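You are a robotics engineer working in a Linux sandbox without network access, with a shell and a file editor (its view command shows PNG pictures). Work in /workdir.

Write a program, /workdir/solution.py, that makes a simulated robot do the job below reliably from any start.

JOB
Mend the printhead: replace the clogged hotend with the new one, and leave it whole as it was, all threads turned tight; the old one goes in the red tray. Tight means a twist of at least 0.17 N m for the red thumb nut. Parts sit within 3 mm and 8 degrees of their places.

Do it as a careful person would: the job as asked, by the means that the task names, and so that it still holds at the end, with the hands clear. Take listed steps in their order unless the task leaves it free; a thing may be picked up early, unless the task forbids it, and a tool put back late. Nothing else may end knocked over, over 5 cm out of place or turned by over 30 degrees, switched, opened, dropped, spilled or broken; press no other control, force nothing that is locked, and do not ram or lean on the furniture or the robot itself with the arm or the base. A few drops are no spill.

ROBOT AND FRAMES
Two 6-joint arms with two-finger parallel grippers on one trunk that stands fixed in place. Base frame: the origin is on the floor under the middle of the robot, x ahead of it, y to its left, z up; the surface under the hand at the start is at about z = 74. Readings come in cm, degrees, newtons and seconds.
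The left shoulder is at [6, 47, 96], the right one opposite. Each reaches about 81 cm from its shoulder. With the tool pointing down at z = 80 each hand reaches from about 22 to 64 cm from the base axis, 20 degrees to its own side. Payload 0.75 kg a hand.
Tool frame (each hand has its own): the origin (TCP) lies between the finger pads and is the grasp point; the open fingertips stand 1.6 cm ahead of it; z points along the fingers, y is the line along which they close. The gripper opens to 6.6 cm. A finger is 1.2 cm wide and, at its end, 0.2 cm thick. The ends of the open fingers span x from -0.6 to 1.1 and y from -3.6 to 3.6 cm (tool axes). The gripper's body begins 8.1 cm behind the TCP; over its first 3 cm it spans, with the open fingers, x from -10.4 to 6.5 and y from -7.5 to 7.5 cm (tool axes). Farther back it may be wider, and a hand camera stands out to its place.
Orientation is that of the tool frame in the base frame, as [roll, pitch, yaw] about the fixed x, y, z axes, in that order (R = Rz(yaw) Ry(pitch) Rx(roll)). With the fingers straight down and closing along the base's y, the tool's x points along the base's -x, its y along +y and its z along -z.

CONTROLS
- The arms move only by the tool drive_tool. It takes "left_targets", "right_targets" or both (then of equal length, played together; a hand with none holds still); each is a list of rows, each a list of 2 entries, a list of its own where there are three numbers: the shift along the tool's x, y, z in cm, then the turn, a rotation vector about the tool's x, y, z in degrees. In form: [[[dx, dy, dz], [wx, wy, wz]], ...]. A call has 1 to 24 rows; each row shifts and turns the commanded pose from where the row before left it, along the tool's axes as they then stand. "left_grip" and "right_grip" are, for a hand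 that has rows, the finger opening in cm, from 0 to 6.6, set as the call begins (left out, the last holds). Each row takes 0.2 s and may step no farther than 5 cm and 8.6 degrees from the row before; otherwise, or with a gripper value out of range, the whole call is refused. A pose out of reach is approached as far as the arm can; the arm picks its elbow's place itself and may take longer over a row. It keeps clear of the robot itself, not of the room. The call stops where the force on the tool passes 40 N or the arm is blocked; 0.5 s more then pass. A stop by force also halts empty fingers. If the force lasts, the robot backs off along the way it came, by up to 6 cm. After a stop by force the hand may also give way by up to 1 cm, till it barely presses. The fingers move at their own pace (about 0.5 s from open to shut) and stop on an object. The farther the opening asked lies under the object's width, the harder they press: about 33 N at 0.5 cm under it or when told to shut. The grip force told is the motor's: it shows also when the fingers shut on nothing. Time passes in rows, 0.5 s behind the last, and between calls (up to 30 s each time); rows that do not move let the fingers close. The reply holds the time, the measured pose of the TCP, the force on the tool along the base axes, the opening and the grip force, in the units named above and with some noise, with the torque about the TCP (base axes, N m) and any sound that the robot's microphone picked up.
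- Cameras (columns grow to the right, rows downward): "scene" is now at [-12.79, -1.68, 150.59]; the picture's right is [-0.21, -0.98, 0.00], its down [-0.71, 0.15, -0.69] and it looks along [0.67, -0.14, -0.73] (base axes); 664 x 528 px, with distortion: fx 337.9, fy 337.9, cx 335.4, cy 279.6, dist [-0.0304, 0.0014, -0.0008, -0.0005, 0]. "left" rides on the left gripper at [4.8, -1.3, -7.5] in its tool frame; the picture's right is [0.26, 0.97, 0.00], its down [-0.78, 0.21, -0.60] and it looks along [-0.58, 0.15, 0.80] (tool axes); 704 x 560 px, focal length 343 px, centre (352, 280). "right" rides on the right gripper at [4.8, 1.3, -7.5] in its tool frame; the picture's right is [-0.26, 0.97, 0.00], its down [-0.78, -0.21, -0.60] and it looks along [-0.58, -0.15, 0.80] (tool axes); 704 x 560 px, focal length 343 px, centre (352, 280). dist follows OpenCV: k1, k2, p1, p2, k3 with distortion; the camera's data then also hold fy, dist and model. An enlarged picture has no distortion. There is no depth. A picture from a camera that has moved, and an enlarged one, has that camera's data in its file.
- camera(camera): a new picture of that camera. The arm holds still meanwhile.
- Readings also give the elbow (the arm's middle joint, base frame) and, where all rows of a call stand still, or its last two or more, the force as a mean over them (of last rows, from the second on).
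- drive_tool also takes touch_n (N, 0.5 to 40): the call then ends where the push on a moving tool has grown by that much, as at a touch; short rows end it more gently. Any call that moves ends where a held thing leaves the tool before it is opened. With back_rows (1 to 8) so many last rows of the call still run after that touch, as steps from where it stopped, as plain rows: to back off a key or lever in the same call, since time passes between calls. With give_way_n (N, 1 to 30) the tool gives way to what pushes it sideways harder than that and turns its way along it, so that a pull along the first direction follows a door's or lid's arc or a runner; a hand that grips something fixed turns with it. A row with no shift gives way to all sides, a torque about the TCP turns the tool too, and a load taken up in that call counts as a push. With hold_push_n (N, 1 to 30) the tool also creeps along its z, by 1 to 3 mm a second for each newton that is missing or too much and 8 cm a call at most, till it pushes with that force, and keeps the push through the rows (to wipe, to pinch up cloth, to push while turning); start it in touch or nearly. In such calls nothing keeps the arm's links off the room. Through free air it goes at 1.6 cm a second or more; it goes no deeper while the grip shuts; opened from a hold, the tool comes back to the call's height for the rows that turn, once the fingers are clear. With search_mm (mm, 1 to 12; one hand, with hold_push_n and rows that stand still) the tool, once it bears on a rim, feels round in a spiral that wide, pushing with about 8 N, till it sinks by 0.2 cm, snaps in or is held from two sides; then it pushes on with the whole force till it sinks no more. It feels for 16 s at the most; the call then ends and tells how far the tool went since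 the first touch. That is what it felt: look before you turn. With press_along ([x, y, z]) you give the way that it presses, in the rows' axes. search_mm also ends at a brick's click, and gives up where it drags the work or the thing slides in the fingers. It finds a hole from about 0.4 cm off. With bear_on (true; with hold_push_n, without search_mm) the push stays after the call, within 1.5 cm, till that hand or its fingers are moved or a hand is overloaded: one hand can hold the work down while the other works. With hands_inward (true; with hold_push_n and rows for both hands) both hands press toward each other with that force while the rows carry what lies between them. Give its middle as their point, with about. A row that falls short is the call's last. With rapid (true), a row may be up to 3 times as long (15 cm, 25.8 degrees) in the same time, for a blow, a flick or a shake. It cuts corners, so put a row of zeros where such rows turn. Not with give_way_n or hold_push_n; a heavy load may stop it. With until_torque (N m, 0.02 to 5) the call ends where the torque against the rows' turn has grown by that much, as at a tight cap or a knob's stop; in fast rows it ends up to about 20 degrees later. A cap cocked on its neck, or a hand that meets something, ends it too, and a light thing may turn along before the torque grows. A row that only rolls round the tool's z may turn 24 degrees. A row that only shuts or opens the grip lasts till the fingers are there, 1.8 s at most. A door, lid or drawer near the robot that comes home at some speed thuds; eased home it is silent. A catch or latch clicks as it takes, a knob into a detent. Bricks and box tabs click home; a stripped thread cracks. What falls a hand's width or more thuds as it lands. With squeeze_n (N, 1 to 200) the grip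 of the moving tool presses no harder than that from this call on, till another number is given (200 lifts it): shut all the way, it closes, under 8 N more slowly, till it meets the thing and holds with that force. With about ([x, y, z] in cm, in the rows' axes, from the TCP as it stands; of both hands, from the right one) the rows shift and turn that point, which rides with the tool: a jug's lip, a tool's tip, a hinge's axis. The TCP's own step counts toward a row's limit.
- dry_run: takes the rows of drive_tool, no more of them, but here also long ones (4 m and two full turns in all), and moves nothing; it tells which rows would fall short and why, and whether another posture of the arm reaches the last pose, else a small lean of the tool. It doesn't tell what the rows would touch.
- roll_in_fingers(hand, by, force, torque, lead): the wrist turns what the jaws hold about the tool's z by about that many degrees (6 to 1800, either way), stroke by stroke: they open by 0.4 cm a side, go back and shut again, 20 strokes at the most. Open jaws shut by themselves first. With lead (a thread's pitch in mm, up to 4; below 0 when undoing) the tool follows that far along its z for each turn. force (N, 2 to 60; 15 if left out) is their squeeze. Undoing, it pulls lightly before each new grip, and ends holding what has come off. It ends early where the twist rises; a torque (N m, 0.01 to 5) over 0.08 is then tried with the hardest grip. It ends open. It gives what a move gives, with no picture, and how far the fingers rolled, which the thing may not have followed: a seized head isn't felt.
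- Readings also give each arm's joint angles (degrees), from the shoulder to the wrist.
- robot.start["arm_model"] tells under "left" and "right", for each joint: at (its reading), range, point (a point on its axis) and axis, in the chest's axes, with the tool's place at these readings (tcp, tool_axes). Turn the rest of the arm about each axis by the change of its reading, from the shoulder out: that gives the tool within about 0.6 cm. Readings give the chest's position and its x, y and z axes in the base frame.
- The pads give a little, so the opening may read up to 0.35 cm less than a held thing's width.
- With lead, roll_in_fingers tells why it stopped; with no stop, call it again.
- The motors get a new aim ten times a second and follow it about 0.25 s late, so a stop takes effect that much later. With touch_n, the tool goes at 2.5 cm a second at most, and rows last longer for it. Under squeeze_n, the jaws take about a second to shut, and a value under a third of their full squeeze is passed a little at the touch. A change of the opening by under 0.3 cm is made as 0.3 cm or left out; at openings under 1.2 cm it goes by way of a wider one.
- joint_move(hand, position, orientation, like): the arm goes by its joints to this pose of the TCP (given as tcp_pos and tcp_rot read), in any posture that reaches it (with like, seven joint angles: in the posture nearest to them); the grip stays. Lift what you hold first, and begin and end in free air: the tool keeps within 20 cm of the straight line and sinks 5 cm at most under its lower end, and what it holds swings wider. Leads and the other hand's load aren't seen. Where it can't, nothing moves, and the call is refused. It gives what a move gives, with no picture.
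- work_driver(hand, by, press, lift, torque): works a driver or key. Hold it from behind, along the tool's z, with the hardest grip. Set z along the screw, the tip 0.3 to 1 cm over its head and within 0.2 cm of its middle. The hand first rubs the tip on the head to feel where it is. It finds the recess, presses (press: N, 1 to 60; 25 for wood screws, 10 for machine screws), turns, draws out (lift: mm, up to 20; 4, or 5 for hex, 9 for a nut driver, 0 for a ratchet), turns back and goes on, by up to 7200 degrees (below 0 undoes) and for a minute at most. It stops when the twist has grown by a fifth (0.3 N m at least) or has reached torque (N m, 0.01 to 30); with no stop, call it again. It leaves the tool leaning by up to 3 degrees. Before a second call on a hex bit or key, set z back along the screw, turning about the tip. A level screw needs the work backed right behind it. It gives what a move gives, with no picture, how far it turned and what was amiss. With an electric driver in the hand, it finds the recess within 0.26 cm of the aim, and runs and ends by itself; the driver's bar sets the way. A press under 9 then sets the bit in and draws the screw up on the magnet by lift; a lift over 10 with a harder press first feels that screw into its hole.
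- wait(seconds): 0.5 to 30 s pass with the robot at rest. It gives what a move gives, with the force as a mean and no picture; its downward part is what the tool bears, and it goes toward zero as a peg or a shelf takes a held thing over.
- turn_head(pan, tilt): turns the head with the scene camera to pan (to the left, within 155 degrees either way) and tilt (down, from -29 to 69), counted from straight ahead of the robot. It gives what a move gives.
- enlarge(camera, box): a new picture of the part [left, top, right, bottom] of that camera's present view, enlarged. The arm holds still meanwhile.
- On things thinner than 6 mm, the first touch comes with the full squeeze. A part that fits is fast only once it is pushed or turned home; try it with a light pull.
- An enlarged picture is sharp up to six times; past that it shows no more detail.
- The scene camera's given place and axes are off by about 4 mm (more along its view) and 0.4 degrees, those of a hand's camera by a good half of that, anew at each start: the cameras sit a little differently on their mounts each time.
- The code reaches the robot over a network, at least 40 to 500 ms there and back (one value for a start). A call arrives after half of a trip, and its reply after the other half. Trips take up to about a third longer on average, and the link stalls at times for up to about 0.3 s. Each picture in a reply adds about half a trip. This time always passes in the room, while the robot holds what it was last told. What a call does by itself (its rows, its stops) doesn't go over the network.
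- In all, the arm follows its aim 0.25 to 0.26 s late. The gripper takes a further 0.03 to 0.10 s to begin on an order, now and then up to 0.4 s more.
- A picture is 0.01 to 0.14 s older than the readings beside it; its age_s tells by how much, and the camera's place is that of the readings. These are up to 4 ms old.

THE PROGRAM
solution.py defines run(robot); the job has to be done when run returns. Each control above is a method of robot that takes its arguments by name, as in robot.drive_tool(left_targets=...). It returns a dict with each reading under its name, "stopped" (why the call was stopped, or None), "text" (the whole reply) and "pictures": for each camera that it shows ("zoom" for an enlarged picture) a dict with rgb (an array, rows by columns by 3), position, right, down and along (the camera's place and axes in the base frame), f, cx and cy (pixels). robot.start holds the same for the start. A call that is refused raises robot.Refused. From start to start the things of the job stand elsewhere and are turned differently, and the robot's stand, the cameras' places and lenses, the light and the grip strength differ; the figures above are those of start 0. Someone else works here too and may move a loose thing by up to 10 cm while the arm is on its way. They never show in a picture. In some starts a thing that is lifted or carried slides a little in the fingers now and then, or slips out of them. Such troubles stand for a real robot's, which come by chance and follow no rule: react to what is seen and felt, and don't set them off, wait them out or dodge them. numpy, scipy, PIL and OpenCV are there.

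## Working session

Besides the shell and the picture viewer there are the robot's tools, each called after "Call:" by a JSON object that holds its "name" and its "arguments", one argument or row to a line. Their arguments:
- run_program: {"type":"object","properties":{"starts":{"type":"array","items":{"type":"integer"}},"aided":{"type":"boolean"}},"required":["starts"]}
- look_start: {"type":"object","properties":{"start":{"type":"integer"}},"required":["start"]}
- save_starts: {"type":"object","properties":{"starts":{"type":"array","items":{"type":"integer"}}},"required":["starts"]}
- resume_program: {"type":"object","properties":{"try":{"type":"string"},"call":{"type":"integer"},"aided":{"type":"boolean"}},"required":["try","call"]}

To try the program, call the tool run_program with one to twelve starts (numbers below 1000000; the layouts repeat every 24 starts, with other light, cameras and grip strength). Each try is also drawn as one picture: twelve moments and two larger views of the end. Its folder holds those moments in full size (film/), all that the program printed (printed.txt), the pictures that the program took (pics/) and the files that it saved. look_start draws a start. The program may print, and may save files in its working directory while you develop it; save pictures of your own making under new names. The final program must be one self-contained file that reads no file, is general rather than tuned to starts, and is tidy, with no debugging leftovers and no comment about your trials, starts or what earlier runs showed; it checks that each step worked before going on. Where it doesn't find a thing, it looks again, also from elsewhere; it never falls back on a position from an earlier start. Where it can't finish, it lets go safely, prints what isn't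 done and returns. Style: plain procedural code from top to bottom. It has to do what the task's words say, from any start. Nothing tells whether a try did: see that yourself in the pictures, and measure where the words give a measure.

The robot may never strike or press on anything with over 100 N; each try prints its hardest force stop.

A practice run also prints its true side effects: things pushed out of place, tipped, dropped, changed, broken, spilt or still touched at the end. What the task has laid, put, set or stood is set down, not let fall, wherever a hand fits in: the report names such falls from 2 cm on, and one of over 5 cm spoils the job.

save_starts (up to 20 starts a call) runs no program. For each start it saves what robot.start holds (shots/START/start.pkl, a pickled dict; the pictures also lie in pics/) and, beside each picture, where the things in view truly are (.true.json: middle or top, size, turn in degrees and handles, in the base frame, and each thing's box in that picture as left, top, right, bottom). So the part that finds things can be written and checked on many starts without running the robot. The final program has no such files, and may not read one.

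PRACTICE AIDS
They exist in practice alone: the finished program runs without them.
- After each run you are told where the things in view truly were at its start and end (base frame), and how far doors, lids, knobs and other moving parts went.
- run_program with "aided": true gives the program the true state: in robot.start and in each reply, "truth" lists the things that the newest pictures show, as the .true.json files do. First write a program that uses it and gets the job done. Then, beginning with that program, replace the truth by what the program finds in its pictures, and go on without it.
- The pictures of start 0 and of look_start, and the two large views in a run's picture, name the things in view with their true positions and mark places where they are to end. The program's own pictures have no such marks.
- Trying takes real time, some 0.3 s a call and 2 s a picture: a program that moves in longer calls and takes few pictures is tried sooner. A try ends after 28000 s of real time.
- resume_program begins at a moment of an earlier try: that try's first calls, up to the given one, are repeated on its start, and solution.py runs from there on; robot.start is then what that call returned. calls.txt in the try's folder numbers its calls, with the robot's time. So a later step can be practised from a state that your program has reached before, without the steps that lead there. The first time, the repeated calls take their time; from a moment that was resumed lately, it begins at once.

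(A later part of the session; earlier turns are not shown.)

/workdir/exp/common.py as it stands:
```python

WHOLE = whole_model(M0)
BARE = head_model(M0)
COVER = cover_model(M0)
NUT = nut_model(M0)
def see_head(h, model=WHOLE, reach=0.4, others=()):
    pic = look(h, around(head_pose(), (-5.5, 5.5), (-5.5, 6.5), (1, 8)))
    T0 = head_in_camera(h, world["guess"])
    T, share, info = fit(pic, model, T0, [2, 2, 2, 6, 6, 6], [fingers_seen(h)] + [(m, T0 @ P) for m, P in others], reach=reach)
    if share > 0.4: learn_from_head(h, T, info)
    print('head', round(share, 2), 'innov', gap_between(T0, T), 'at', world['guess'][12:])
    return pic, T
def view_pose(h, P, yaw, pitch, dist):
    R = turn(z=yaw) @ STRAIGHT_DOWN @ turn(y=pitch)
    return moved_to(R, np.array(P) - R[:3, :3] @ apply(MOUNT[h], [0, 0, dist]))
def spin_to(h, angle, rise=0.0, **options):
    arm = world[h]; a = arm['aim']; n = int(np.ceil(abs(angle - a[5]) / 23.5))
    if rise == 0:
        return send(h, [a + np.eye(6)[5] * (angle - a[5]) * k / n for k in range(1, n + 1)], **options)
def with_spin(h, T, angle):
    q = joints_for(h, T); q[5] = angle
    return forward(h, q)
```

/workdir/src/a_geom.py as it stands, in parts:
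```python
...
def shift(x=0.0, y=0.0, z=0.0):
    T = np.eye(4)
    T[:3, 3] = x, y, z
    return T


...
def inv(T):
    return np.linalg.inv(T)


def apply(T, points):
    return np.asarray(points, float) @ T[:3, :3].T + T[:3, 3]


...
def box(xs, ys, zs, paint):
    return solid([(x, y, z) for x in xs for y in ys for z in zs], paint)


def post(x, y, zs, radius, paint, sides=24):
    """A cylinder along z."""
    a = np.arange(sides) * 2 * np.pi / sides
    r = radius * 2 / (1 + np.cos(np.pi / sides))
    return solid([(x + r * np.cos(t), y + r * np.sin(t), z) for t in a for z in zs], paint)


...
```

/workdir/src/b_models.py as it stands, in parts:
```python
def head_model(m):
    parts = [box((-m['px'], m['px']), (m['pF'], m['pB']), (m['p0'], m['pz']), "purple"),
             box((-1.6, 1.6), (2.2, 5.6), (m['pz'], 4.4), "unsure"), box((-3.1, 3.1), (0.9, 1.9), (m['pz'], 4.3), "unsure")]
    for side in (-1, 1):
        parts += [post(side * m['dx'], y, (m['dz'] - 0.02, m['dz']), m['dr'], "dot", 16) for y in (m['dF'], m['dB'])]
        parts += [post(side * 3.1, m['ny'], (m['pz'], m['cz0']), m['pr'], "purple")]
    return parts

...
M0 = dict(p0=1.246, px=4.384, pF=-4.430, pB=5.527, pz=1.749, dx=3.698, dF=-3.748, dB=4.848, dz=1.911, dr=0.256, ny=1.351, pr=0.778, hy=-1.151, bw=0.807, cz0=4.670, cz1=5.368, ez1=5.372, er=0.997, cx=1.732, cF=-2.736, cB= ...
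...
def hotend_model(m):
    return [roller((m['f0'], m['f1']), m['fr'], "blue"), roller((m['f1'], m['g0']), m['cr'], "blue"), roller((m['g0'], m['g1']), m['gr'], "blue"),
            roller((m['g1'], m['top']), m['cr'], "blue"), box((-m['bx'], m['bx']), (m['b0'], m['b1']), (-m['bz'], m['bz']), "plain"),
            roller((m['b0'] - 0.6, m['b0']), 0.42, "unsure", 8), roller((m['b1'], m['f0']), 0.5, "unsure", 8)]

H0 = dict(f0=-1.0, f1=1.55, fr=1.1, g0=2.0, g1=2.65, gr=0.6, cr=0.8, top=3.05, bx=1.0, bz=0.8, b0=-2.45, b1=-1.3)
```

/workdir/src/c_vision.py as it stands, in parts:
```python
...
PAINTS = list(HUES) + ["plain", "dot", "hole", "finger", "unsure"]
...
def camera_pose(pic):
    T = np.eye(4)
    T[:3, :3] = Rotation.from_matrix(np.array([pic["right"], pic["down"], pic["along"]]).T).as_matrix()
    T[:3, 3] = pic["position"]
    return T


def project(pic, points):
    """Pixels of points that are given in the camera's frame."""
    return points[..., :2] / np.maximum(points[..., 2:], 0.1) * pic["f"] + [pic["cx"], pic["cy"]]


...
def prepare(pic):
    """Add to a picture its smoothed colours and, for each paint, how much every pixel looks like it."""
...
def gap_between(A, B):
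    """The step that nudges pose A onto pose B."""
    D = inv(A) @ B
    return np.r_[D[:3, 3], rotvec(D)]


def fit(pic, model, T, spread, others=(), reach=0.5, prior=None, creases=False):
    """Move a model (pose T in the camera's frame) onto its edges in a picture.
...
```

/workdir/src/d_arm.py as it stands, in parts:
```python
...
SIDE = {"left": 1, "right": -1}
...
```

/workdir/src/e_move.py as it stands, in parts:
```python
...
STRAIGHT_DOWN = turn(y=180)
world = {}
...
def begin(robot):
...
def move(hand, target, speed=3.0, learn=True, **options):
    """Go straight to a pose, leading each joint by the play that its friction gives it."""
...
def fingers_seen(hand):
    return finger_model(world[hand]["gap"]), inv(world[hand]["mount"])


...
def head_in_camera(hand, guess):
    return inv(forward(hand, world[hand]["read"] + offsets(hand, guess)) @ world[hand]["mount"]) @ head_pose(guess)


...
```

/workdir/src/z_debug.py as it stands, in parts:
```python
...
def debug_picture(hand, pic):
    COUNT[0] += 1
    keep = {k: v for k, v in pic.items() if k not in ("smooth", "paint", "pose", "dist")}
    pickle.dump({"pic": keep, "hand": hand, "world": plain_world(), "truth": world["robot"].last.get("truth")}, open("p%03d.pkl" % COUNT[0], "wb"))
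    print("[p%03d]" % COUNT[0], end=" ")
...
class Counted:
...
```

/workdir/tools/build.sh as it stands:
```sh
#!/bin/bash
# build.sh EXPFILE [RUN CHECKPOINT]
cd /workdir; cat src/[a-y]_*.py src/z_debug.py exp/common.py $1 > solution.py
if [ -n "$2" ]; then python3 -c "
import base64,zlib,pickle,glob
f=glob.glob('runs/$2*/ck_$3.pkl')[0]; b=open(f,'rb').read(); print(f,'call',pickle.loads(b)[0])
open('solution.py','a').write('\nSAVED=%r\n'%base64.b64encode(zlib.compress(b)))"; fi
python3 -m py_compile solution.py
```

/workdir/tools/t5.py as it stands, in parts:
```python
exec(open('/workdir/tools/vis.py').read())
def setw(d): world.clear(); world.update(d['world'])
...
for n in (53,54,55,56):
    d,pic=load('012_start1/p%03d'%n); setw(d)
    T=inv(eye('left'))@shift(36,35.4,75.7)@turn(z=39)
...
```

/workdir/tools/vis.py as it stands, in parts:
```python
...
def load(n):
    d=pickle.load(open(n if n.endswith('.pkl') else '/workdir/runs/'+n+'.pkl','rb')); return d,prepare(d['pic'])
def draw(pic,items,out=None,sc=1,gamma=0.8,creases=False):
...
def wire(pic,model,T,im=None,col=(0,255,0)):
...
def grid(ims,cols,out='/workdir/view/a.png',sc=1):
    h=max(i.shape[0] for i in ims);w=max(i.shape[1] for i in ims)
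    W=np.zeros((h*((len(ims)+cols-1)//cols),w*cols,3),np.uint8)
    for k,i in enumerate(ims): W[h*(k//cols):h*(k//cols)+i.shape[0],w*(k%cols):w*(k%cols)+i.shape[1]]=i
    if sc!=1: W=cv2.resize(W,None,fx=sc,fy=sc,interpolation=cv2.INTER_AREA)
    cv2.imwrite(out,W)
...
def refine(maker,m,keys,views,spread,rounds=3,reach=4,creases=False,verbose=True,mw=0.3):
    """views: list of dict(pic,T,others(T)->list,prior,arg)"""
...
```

View /workdir/view/a.png

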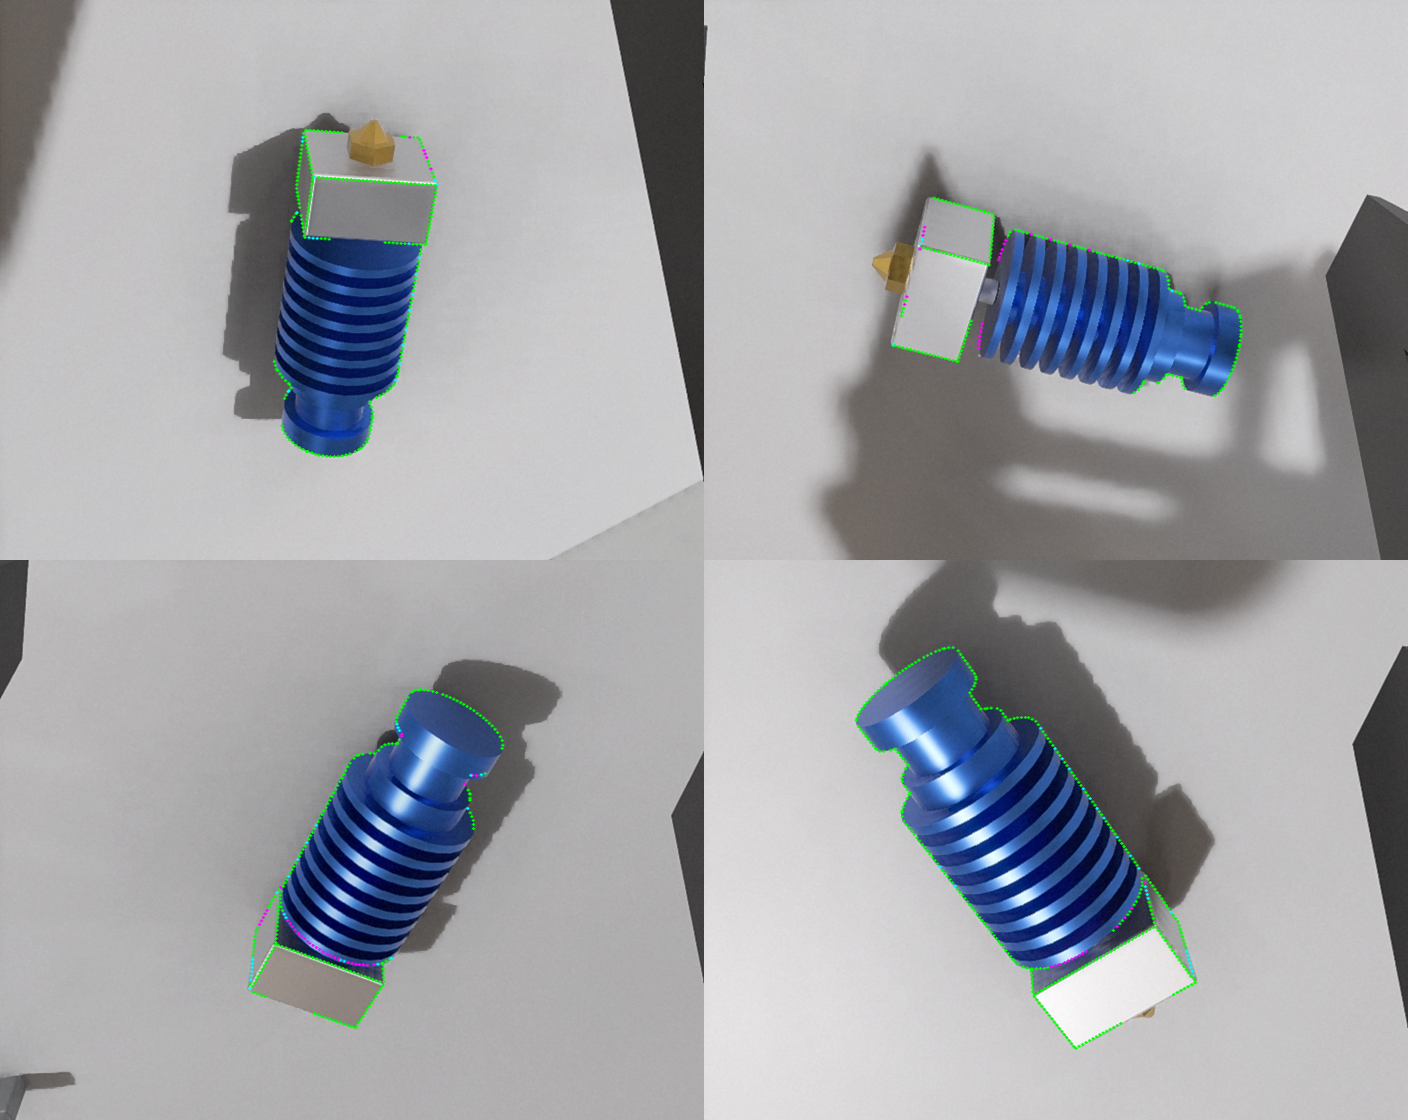

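```bash
cd /workdir && cat > tools/t6.py <<'EOF'
exec(open('/workdir/tools/vis.py').read())
def setw(d): world.clear(); world.update(d['world'])
H=dict(H0,f0=-0.97,f1=1.645,fr=1.09,g0=2.05,g1=2.65,bx=0.98,b0=-2.44,b1=-1.32)
HOT=hotend_model(H); BARE=head_model(M0)
for n in (36,37,38,39,40,41,42):
    d,pic=load('012_start1/p%03d'%n); setw(d)
    T,sh,_=fit(pic,BARE,head_in_camera('left',world['guess']),[2,2,2,6,6,6],[fingers_seen('left')],reach=0.3)
    bare2=[p for p in BARE if p['paint']!=PAINTS.index('unsure') and p['paint']!='unsure']
    T2,sh2,_=fit(pic,HOT,T@shift(0,-0.95,3.4),[1,1,1,5,5,5],[fingers_seen('left'),(bare2,T)],reach=0.3,creases=True)
    print(n,round(sh,2),round(sh2,2),gap_between(T,T2))
ims=[]
wall=[box((s*0.68,s*2.4),(1.2,1.6),(1.75,4.1),'purple') for s in(-1,1)]+[box((-0.68,0.68),(1.2,1.6),(1.75,2.8),'purple'),box((-0.7,0.7),(-3.2,-2.4),(1.75,2.6),'red')]+[post(s*3.1,1.35,(4.67,6.4),0.3,'red') for s in(-1,1)]+[box((-1.5,1.5),(2.4,5.4),(1.75,4.4),'red')]
for n in (48,49,50,51):
    d,pic=load('012_start1/p%03d'%n); setw(d)
    T,sh,_=fit(pic,BARE,head_in_camera('left',world['guess']),[2,2,2,6,6,6],[fingers_seen('left')],reach=0.3)
    c=project(pic,apply(T,[0,1.35,3.5])); x0,y0=int(c[0]-170),int(c[1]-150); s=2.4
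    im=cv2.resize(((pic['rgb'][y0:y0+300,x0:x0+340,::-1]/255.)**0.5*255).astype(np.uint8),None,fx=s,fy=s,interpolation=cv2.INTER_CUBIC)
    p2=dict(pic,f=pic['f']*s,cx=(pic['cx']-x0+0.5)*s-0.5,cy=(pic['cy']-y0+0.5)*s-0.5)
    ims.append(wire(p2,wall,T,im))
grid(ims,2)
EOF
python3 tools/t6.py
```

```text
36 0.85 0.65 [-0.06 -0.96  3.33  0.22  0.61 -0.81]
37 0.88 0.78 [-0.07 -0.99  3.38  0.5  -0.3  -0.86]
38 0.83 0.73 [ 0.05 -1.13  3.21  0.74 -0.53 -0.67]
39 0.91 0.6 [-0.04 -0.98  3.37 -0.15  0.54 -0.8 ]
40 0.9 0.72 [-0.12 -1.11  3.26  0.71  0.29 -0.92]
41 0.99 0.76 [-0.09 -0.98  3.38 -0.31  1.69 -0.8 ]
42 0.95 0.78 [-0.07 -0.99  3.41  0.23 -0.01 -0.75]
```

View /workdir/view/a.png

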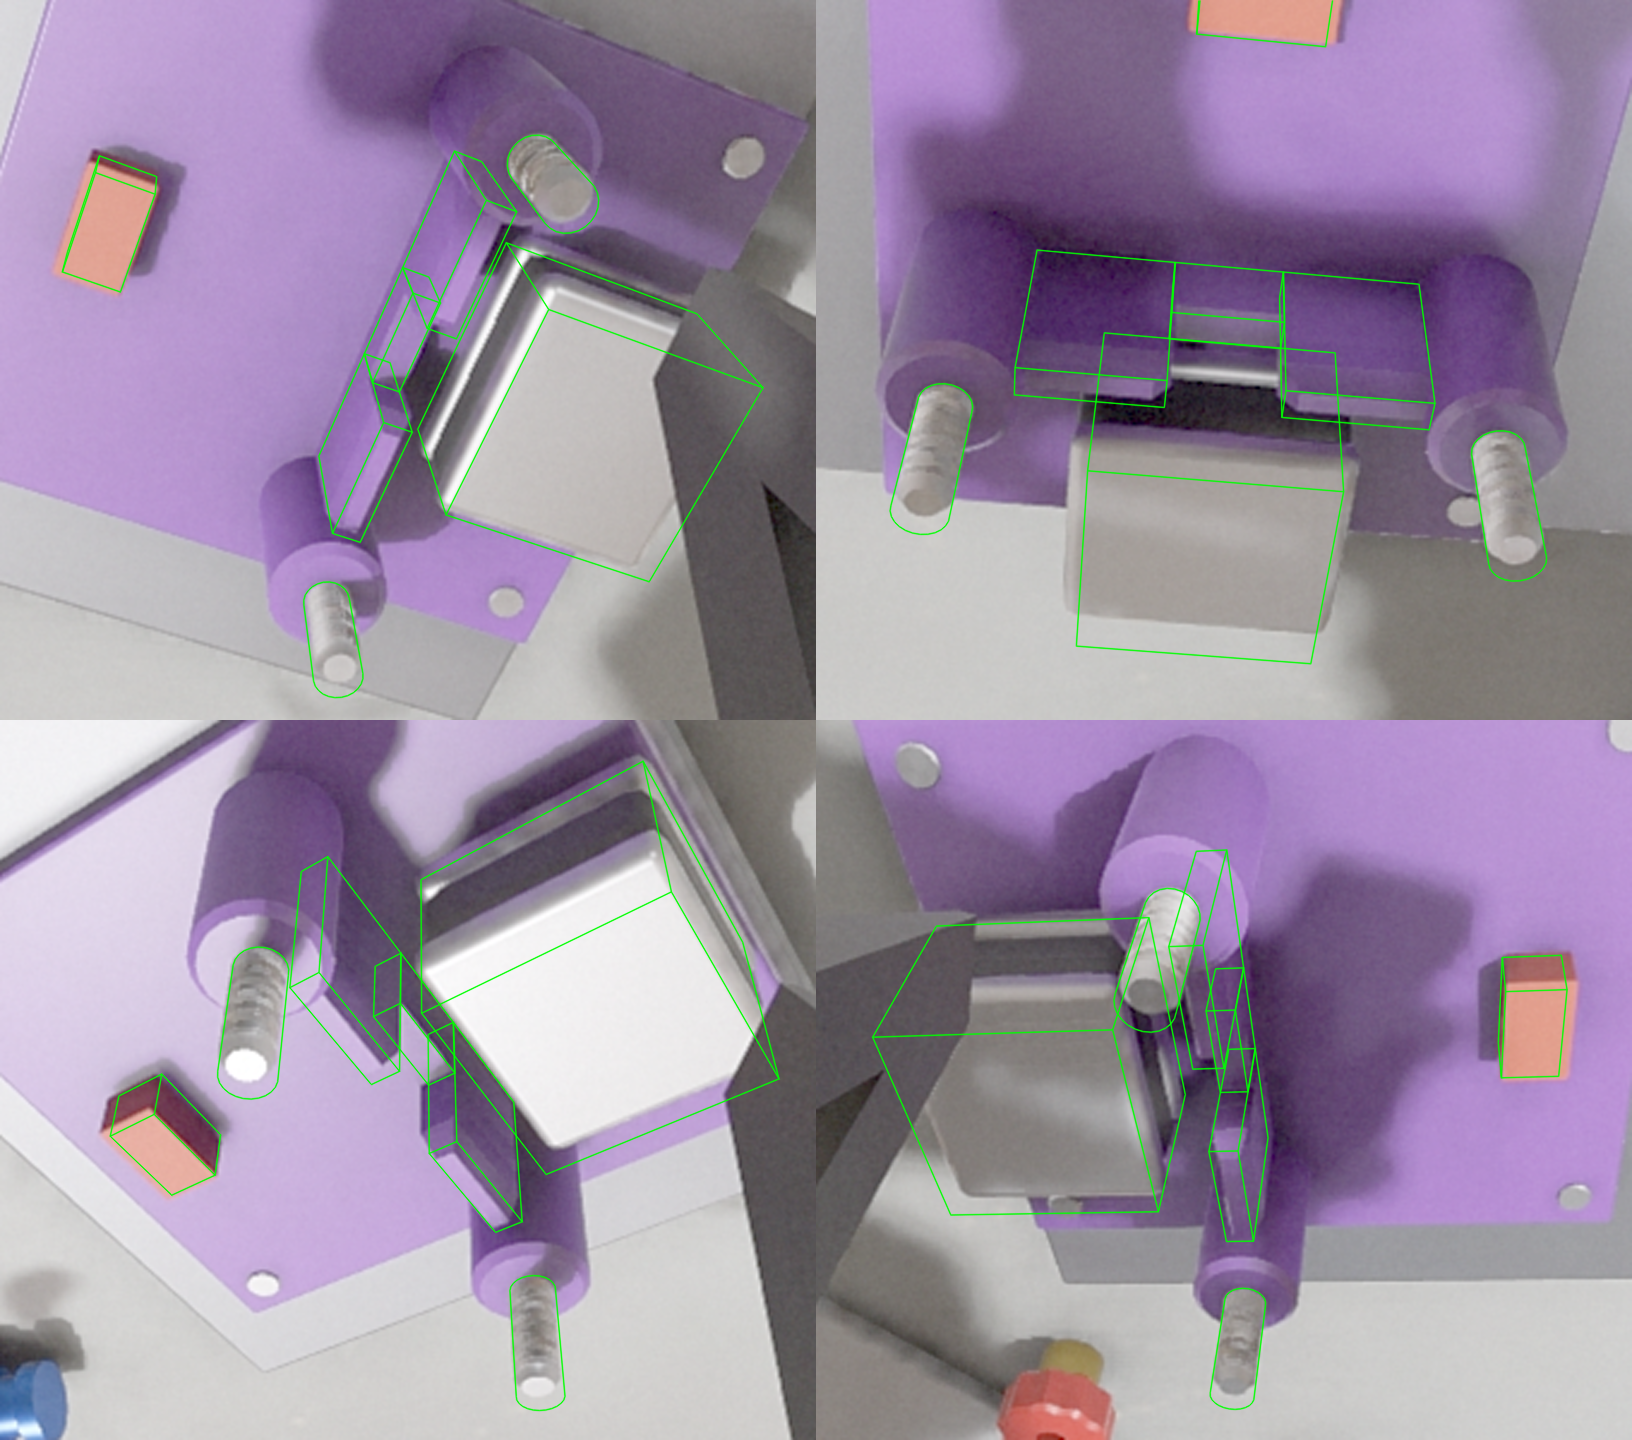

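```bash
cd /workdir
cat > exp/e10.py <<'EOF'
def run(robot):
    begin(Counted(robot))
    print({h: [(j['range']) for j in robot.start['arm_model'][h]['joints']] if 'joints' in robot.start['arm_model'][h] else robot.start['arm_model'][h] for h in SIDE})
    for h in SIDE: move(h, shift(28, 42 * SIDE[h], 102) @ STRAIGHT_DOWN, speed=4.5)
    robot.turn_head(pan=5, tilt=52)
    pic = world['robot'].camera(camera='scene')['pictures']['scene']
    debug_picture('scene', prepare(pic))
    u = project(pic, apply(inv(camera_pose(pic)), [(x, y, 74) for x in (20, 68) for y in (-38, 55)]))
    print(u)
    pic = world['robot'].enlarge(camera='scene', box=[int(v) for v in np.r_[u.min(0), u.max(0)]])['pictures']['zoom']
    print(pic['rgb'].shape, pic['f'])
    debug_picture('scene', prepare(pic))
EOF
tools/build.sh exp/e10.py
cat > tools/t7.py <<'EOF'
exec(open('/workdir/tools/vis.py').read())
def setw(d): world.clear(); world.update(d['world'])
def hm(m):
    parts = [box((-m['px'], m['px']), (m['pF'], m['pB']), (m['p0'], m['pz']), "purple"), box((-m['ax'],m['ax']),(m['a0'],m['a1']),(m['pz'],m['az']),'red'),
             box((-1.7, 1.7), (2.15, 5.5), (m['pz'], 4.3), "unsure"), box((-2.6, 2.6), (1.15, 1.55), (m['pz'], 4.0), "unsure")]
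    for side in (-1, 1):
        parts += [post(side * m['dx'], y, (m['dz'] - 0.02, m['dz']), m['dr'], "dot", 16) for y in (m['dF'], m['dB'])]
        parts += [post(side * 3.1, 1.35, (m['pz'], m['cz0']), m['pr'], "purple"), post(side*3.1,1.35,(m['cz0'],m['st']),m['sr2'],'plain',16)]
    return parts
m=dict(M0,ax=0.8,a0=-3.3,a1=-2.35,az=2.6,st=6.1,sr2=0.29)
views=[]
for n in (48,49,50,51,52):
    d,pic=load('012_start1/p%03d'%n); setw(d)
    T=head_in_camera('left',world['guess']); f=fingers_seen('left')
    T,sh,_=fit(pic,hm(m),T,[2,2,2,6,6,6],[f],reach=0.3); views.append(dict(pic=pic,T=T,others=lambda T,f=f:[f],T0=head_in_camera('left',world['guess']))); print(gap_between(views[-1]['T0'],T),sh)
m=refine(hm,m,'px pF pB p0 dx dF dB dz dr cz0 pr ax a0 a1 az st sr2'.split(),views,[2,2,2,6,6,6],rounds=5,mw=0.1)
for v in views: print(gap_between(v['T0'],v['T']))
grid([draw(v['pic'],[(hm(m),v['T'],v['others'](0))]) for v in views[:4]],2)
EOF
python3 tools/t7.py
```

```text
[-0.06  0.06  0.07  0.02  0.16 -0.06] 0.9190031152647975
[ 0.03 -0.05  0.01 -0.27  0.15  0.07] 0.9159663865546218
[-0.08  0.05 -0.06  0.11  0.1  -0.01] 0.8904494382022472
[ 0.04 -0.02  0.01 -0.28 -0.07  0.22] 0.9050632911392406
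[-0.03  0.03 -0.01 -0.17 -0.18  0.08] 0.8964497041420119
med 0.16 share 0.95 px=4.373(10) pF=-4.424(16) pB=5.540(15) p0=1.235(31) dx=3.691(9) dF=-3.746(16) dB=4.855(15) dz=1.896(18) dr=0.257(5) cz0=4.635(25) pr=0.763(10) ax=0.776(10) a0=-3.312(17) a1=-2.421(16) az=2.563(26) st=6.110(26) sr2=0.290(5)
[-0.06  0.06  0.09 -0.19  0.12 -0.08]
[ 0.04 -0.08  0.04 -0.53  0.07  0.02]
[-0.09  0.04 -0.05  0.04  0.07  0.  ]
[ 0.05 -0.02  0.03 -0.35 -0.04  0.22]
[-0.01  0.03  0.02 -0.08 -0.29  0.06]
```

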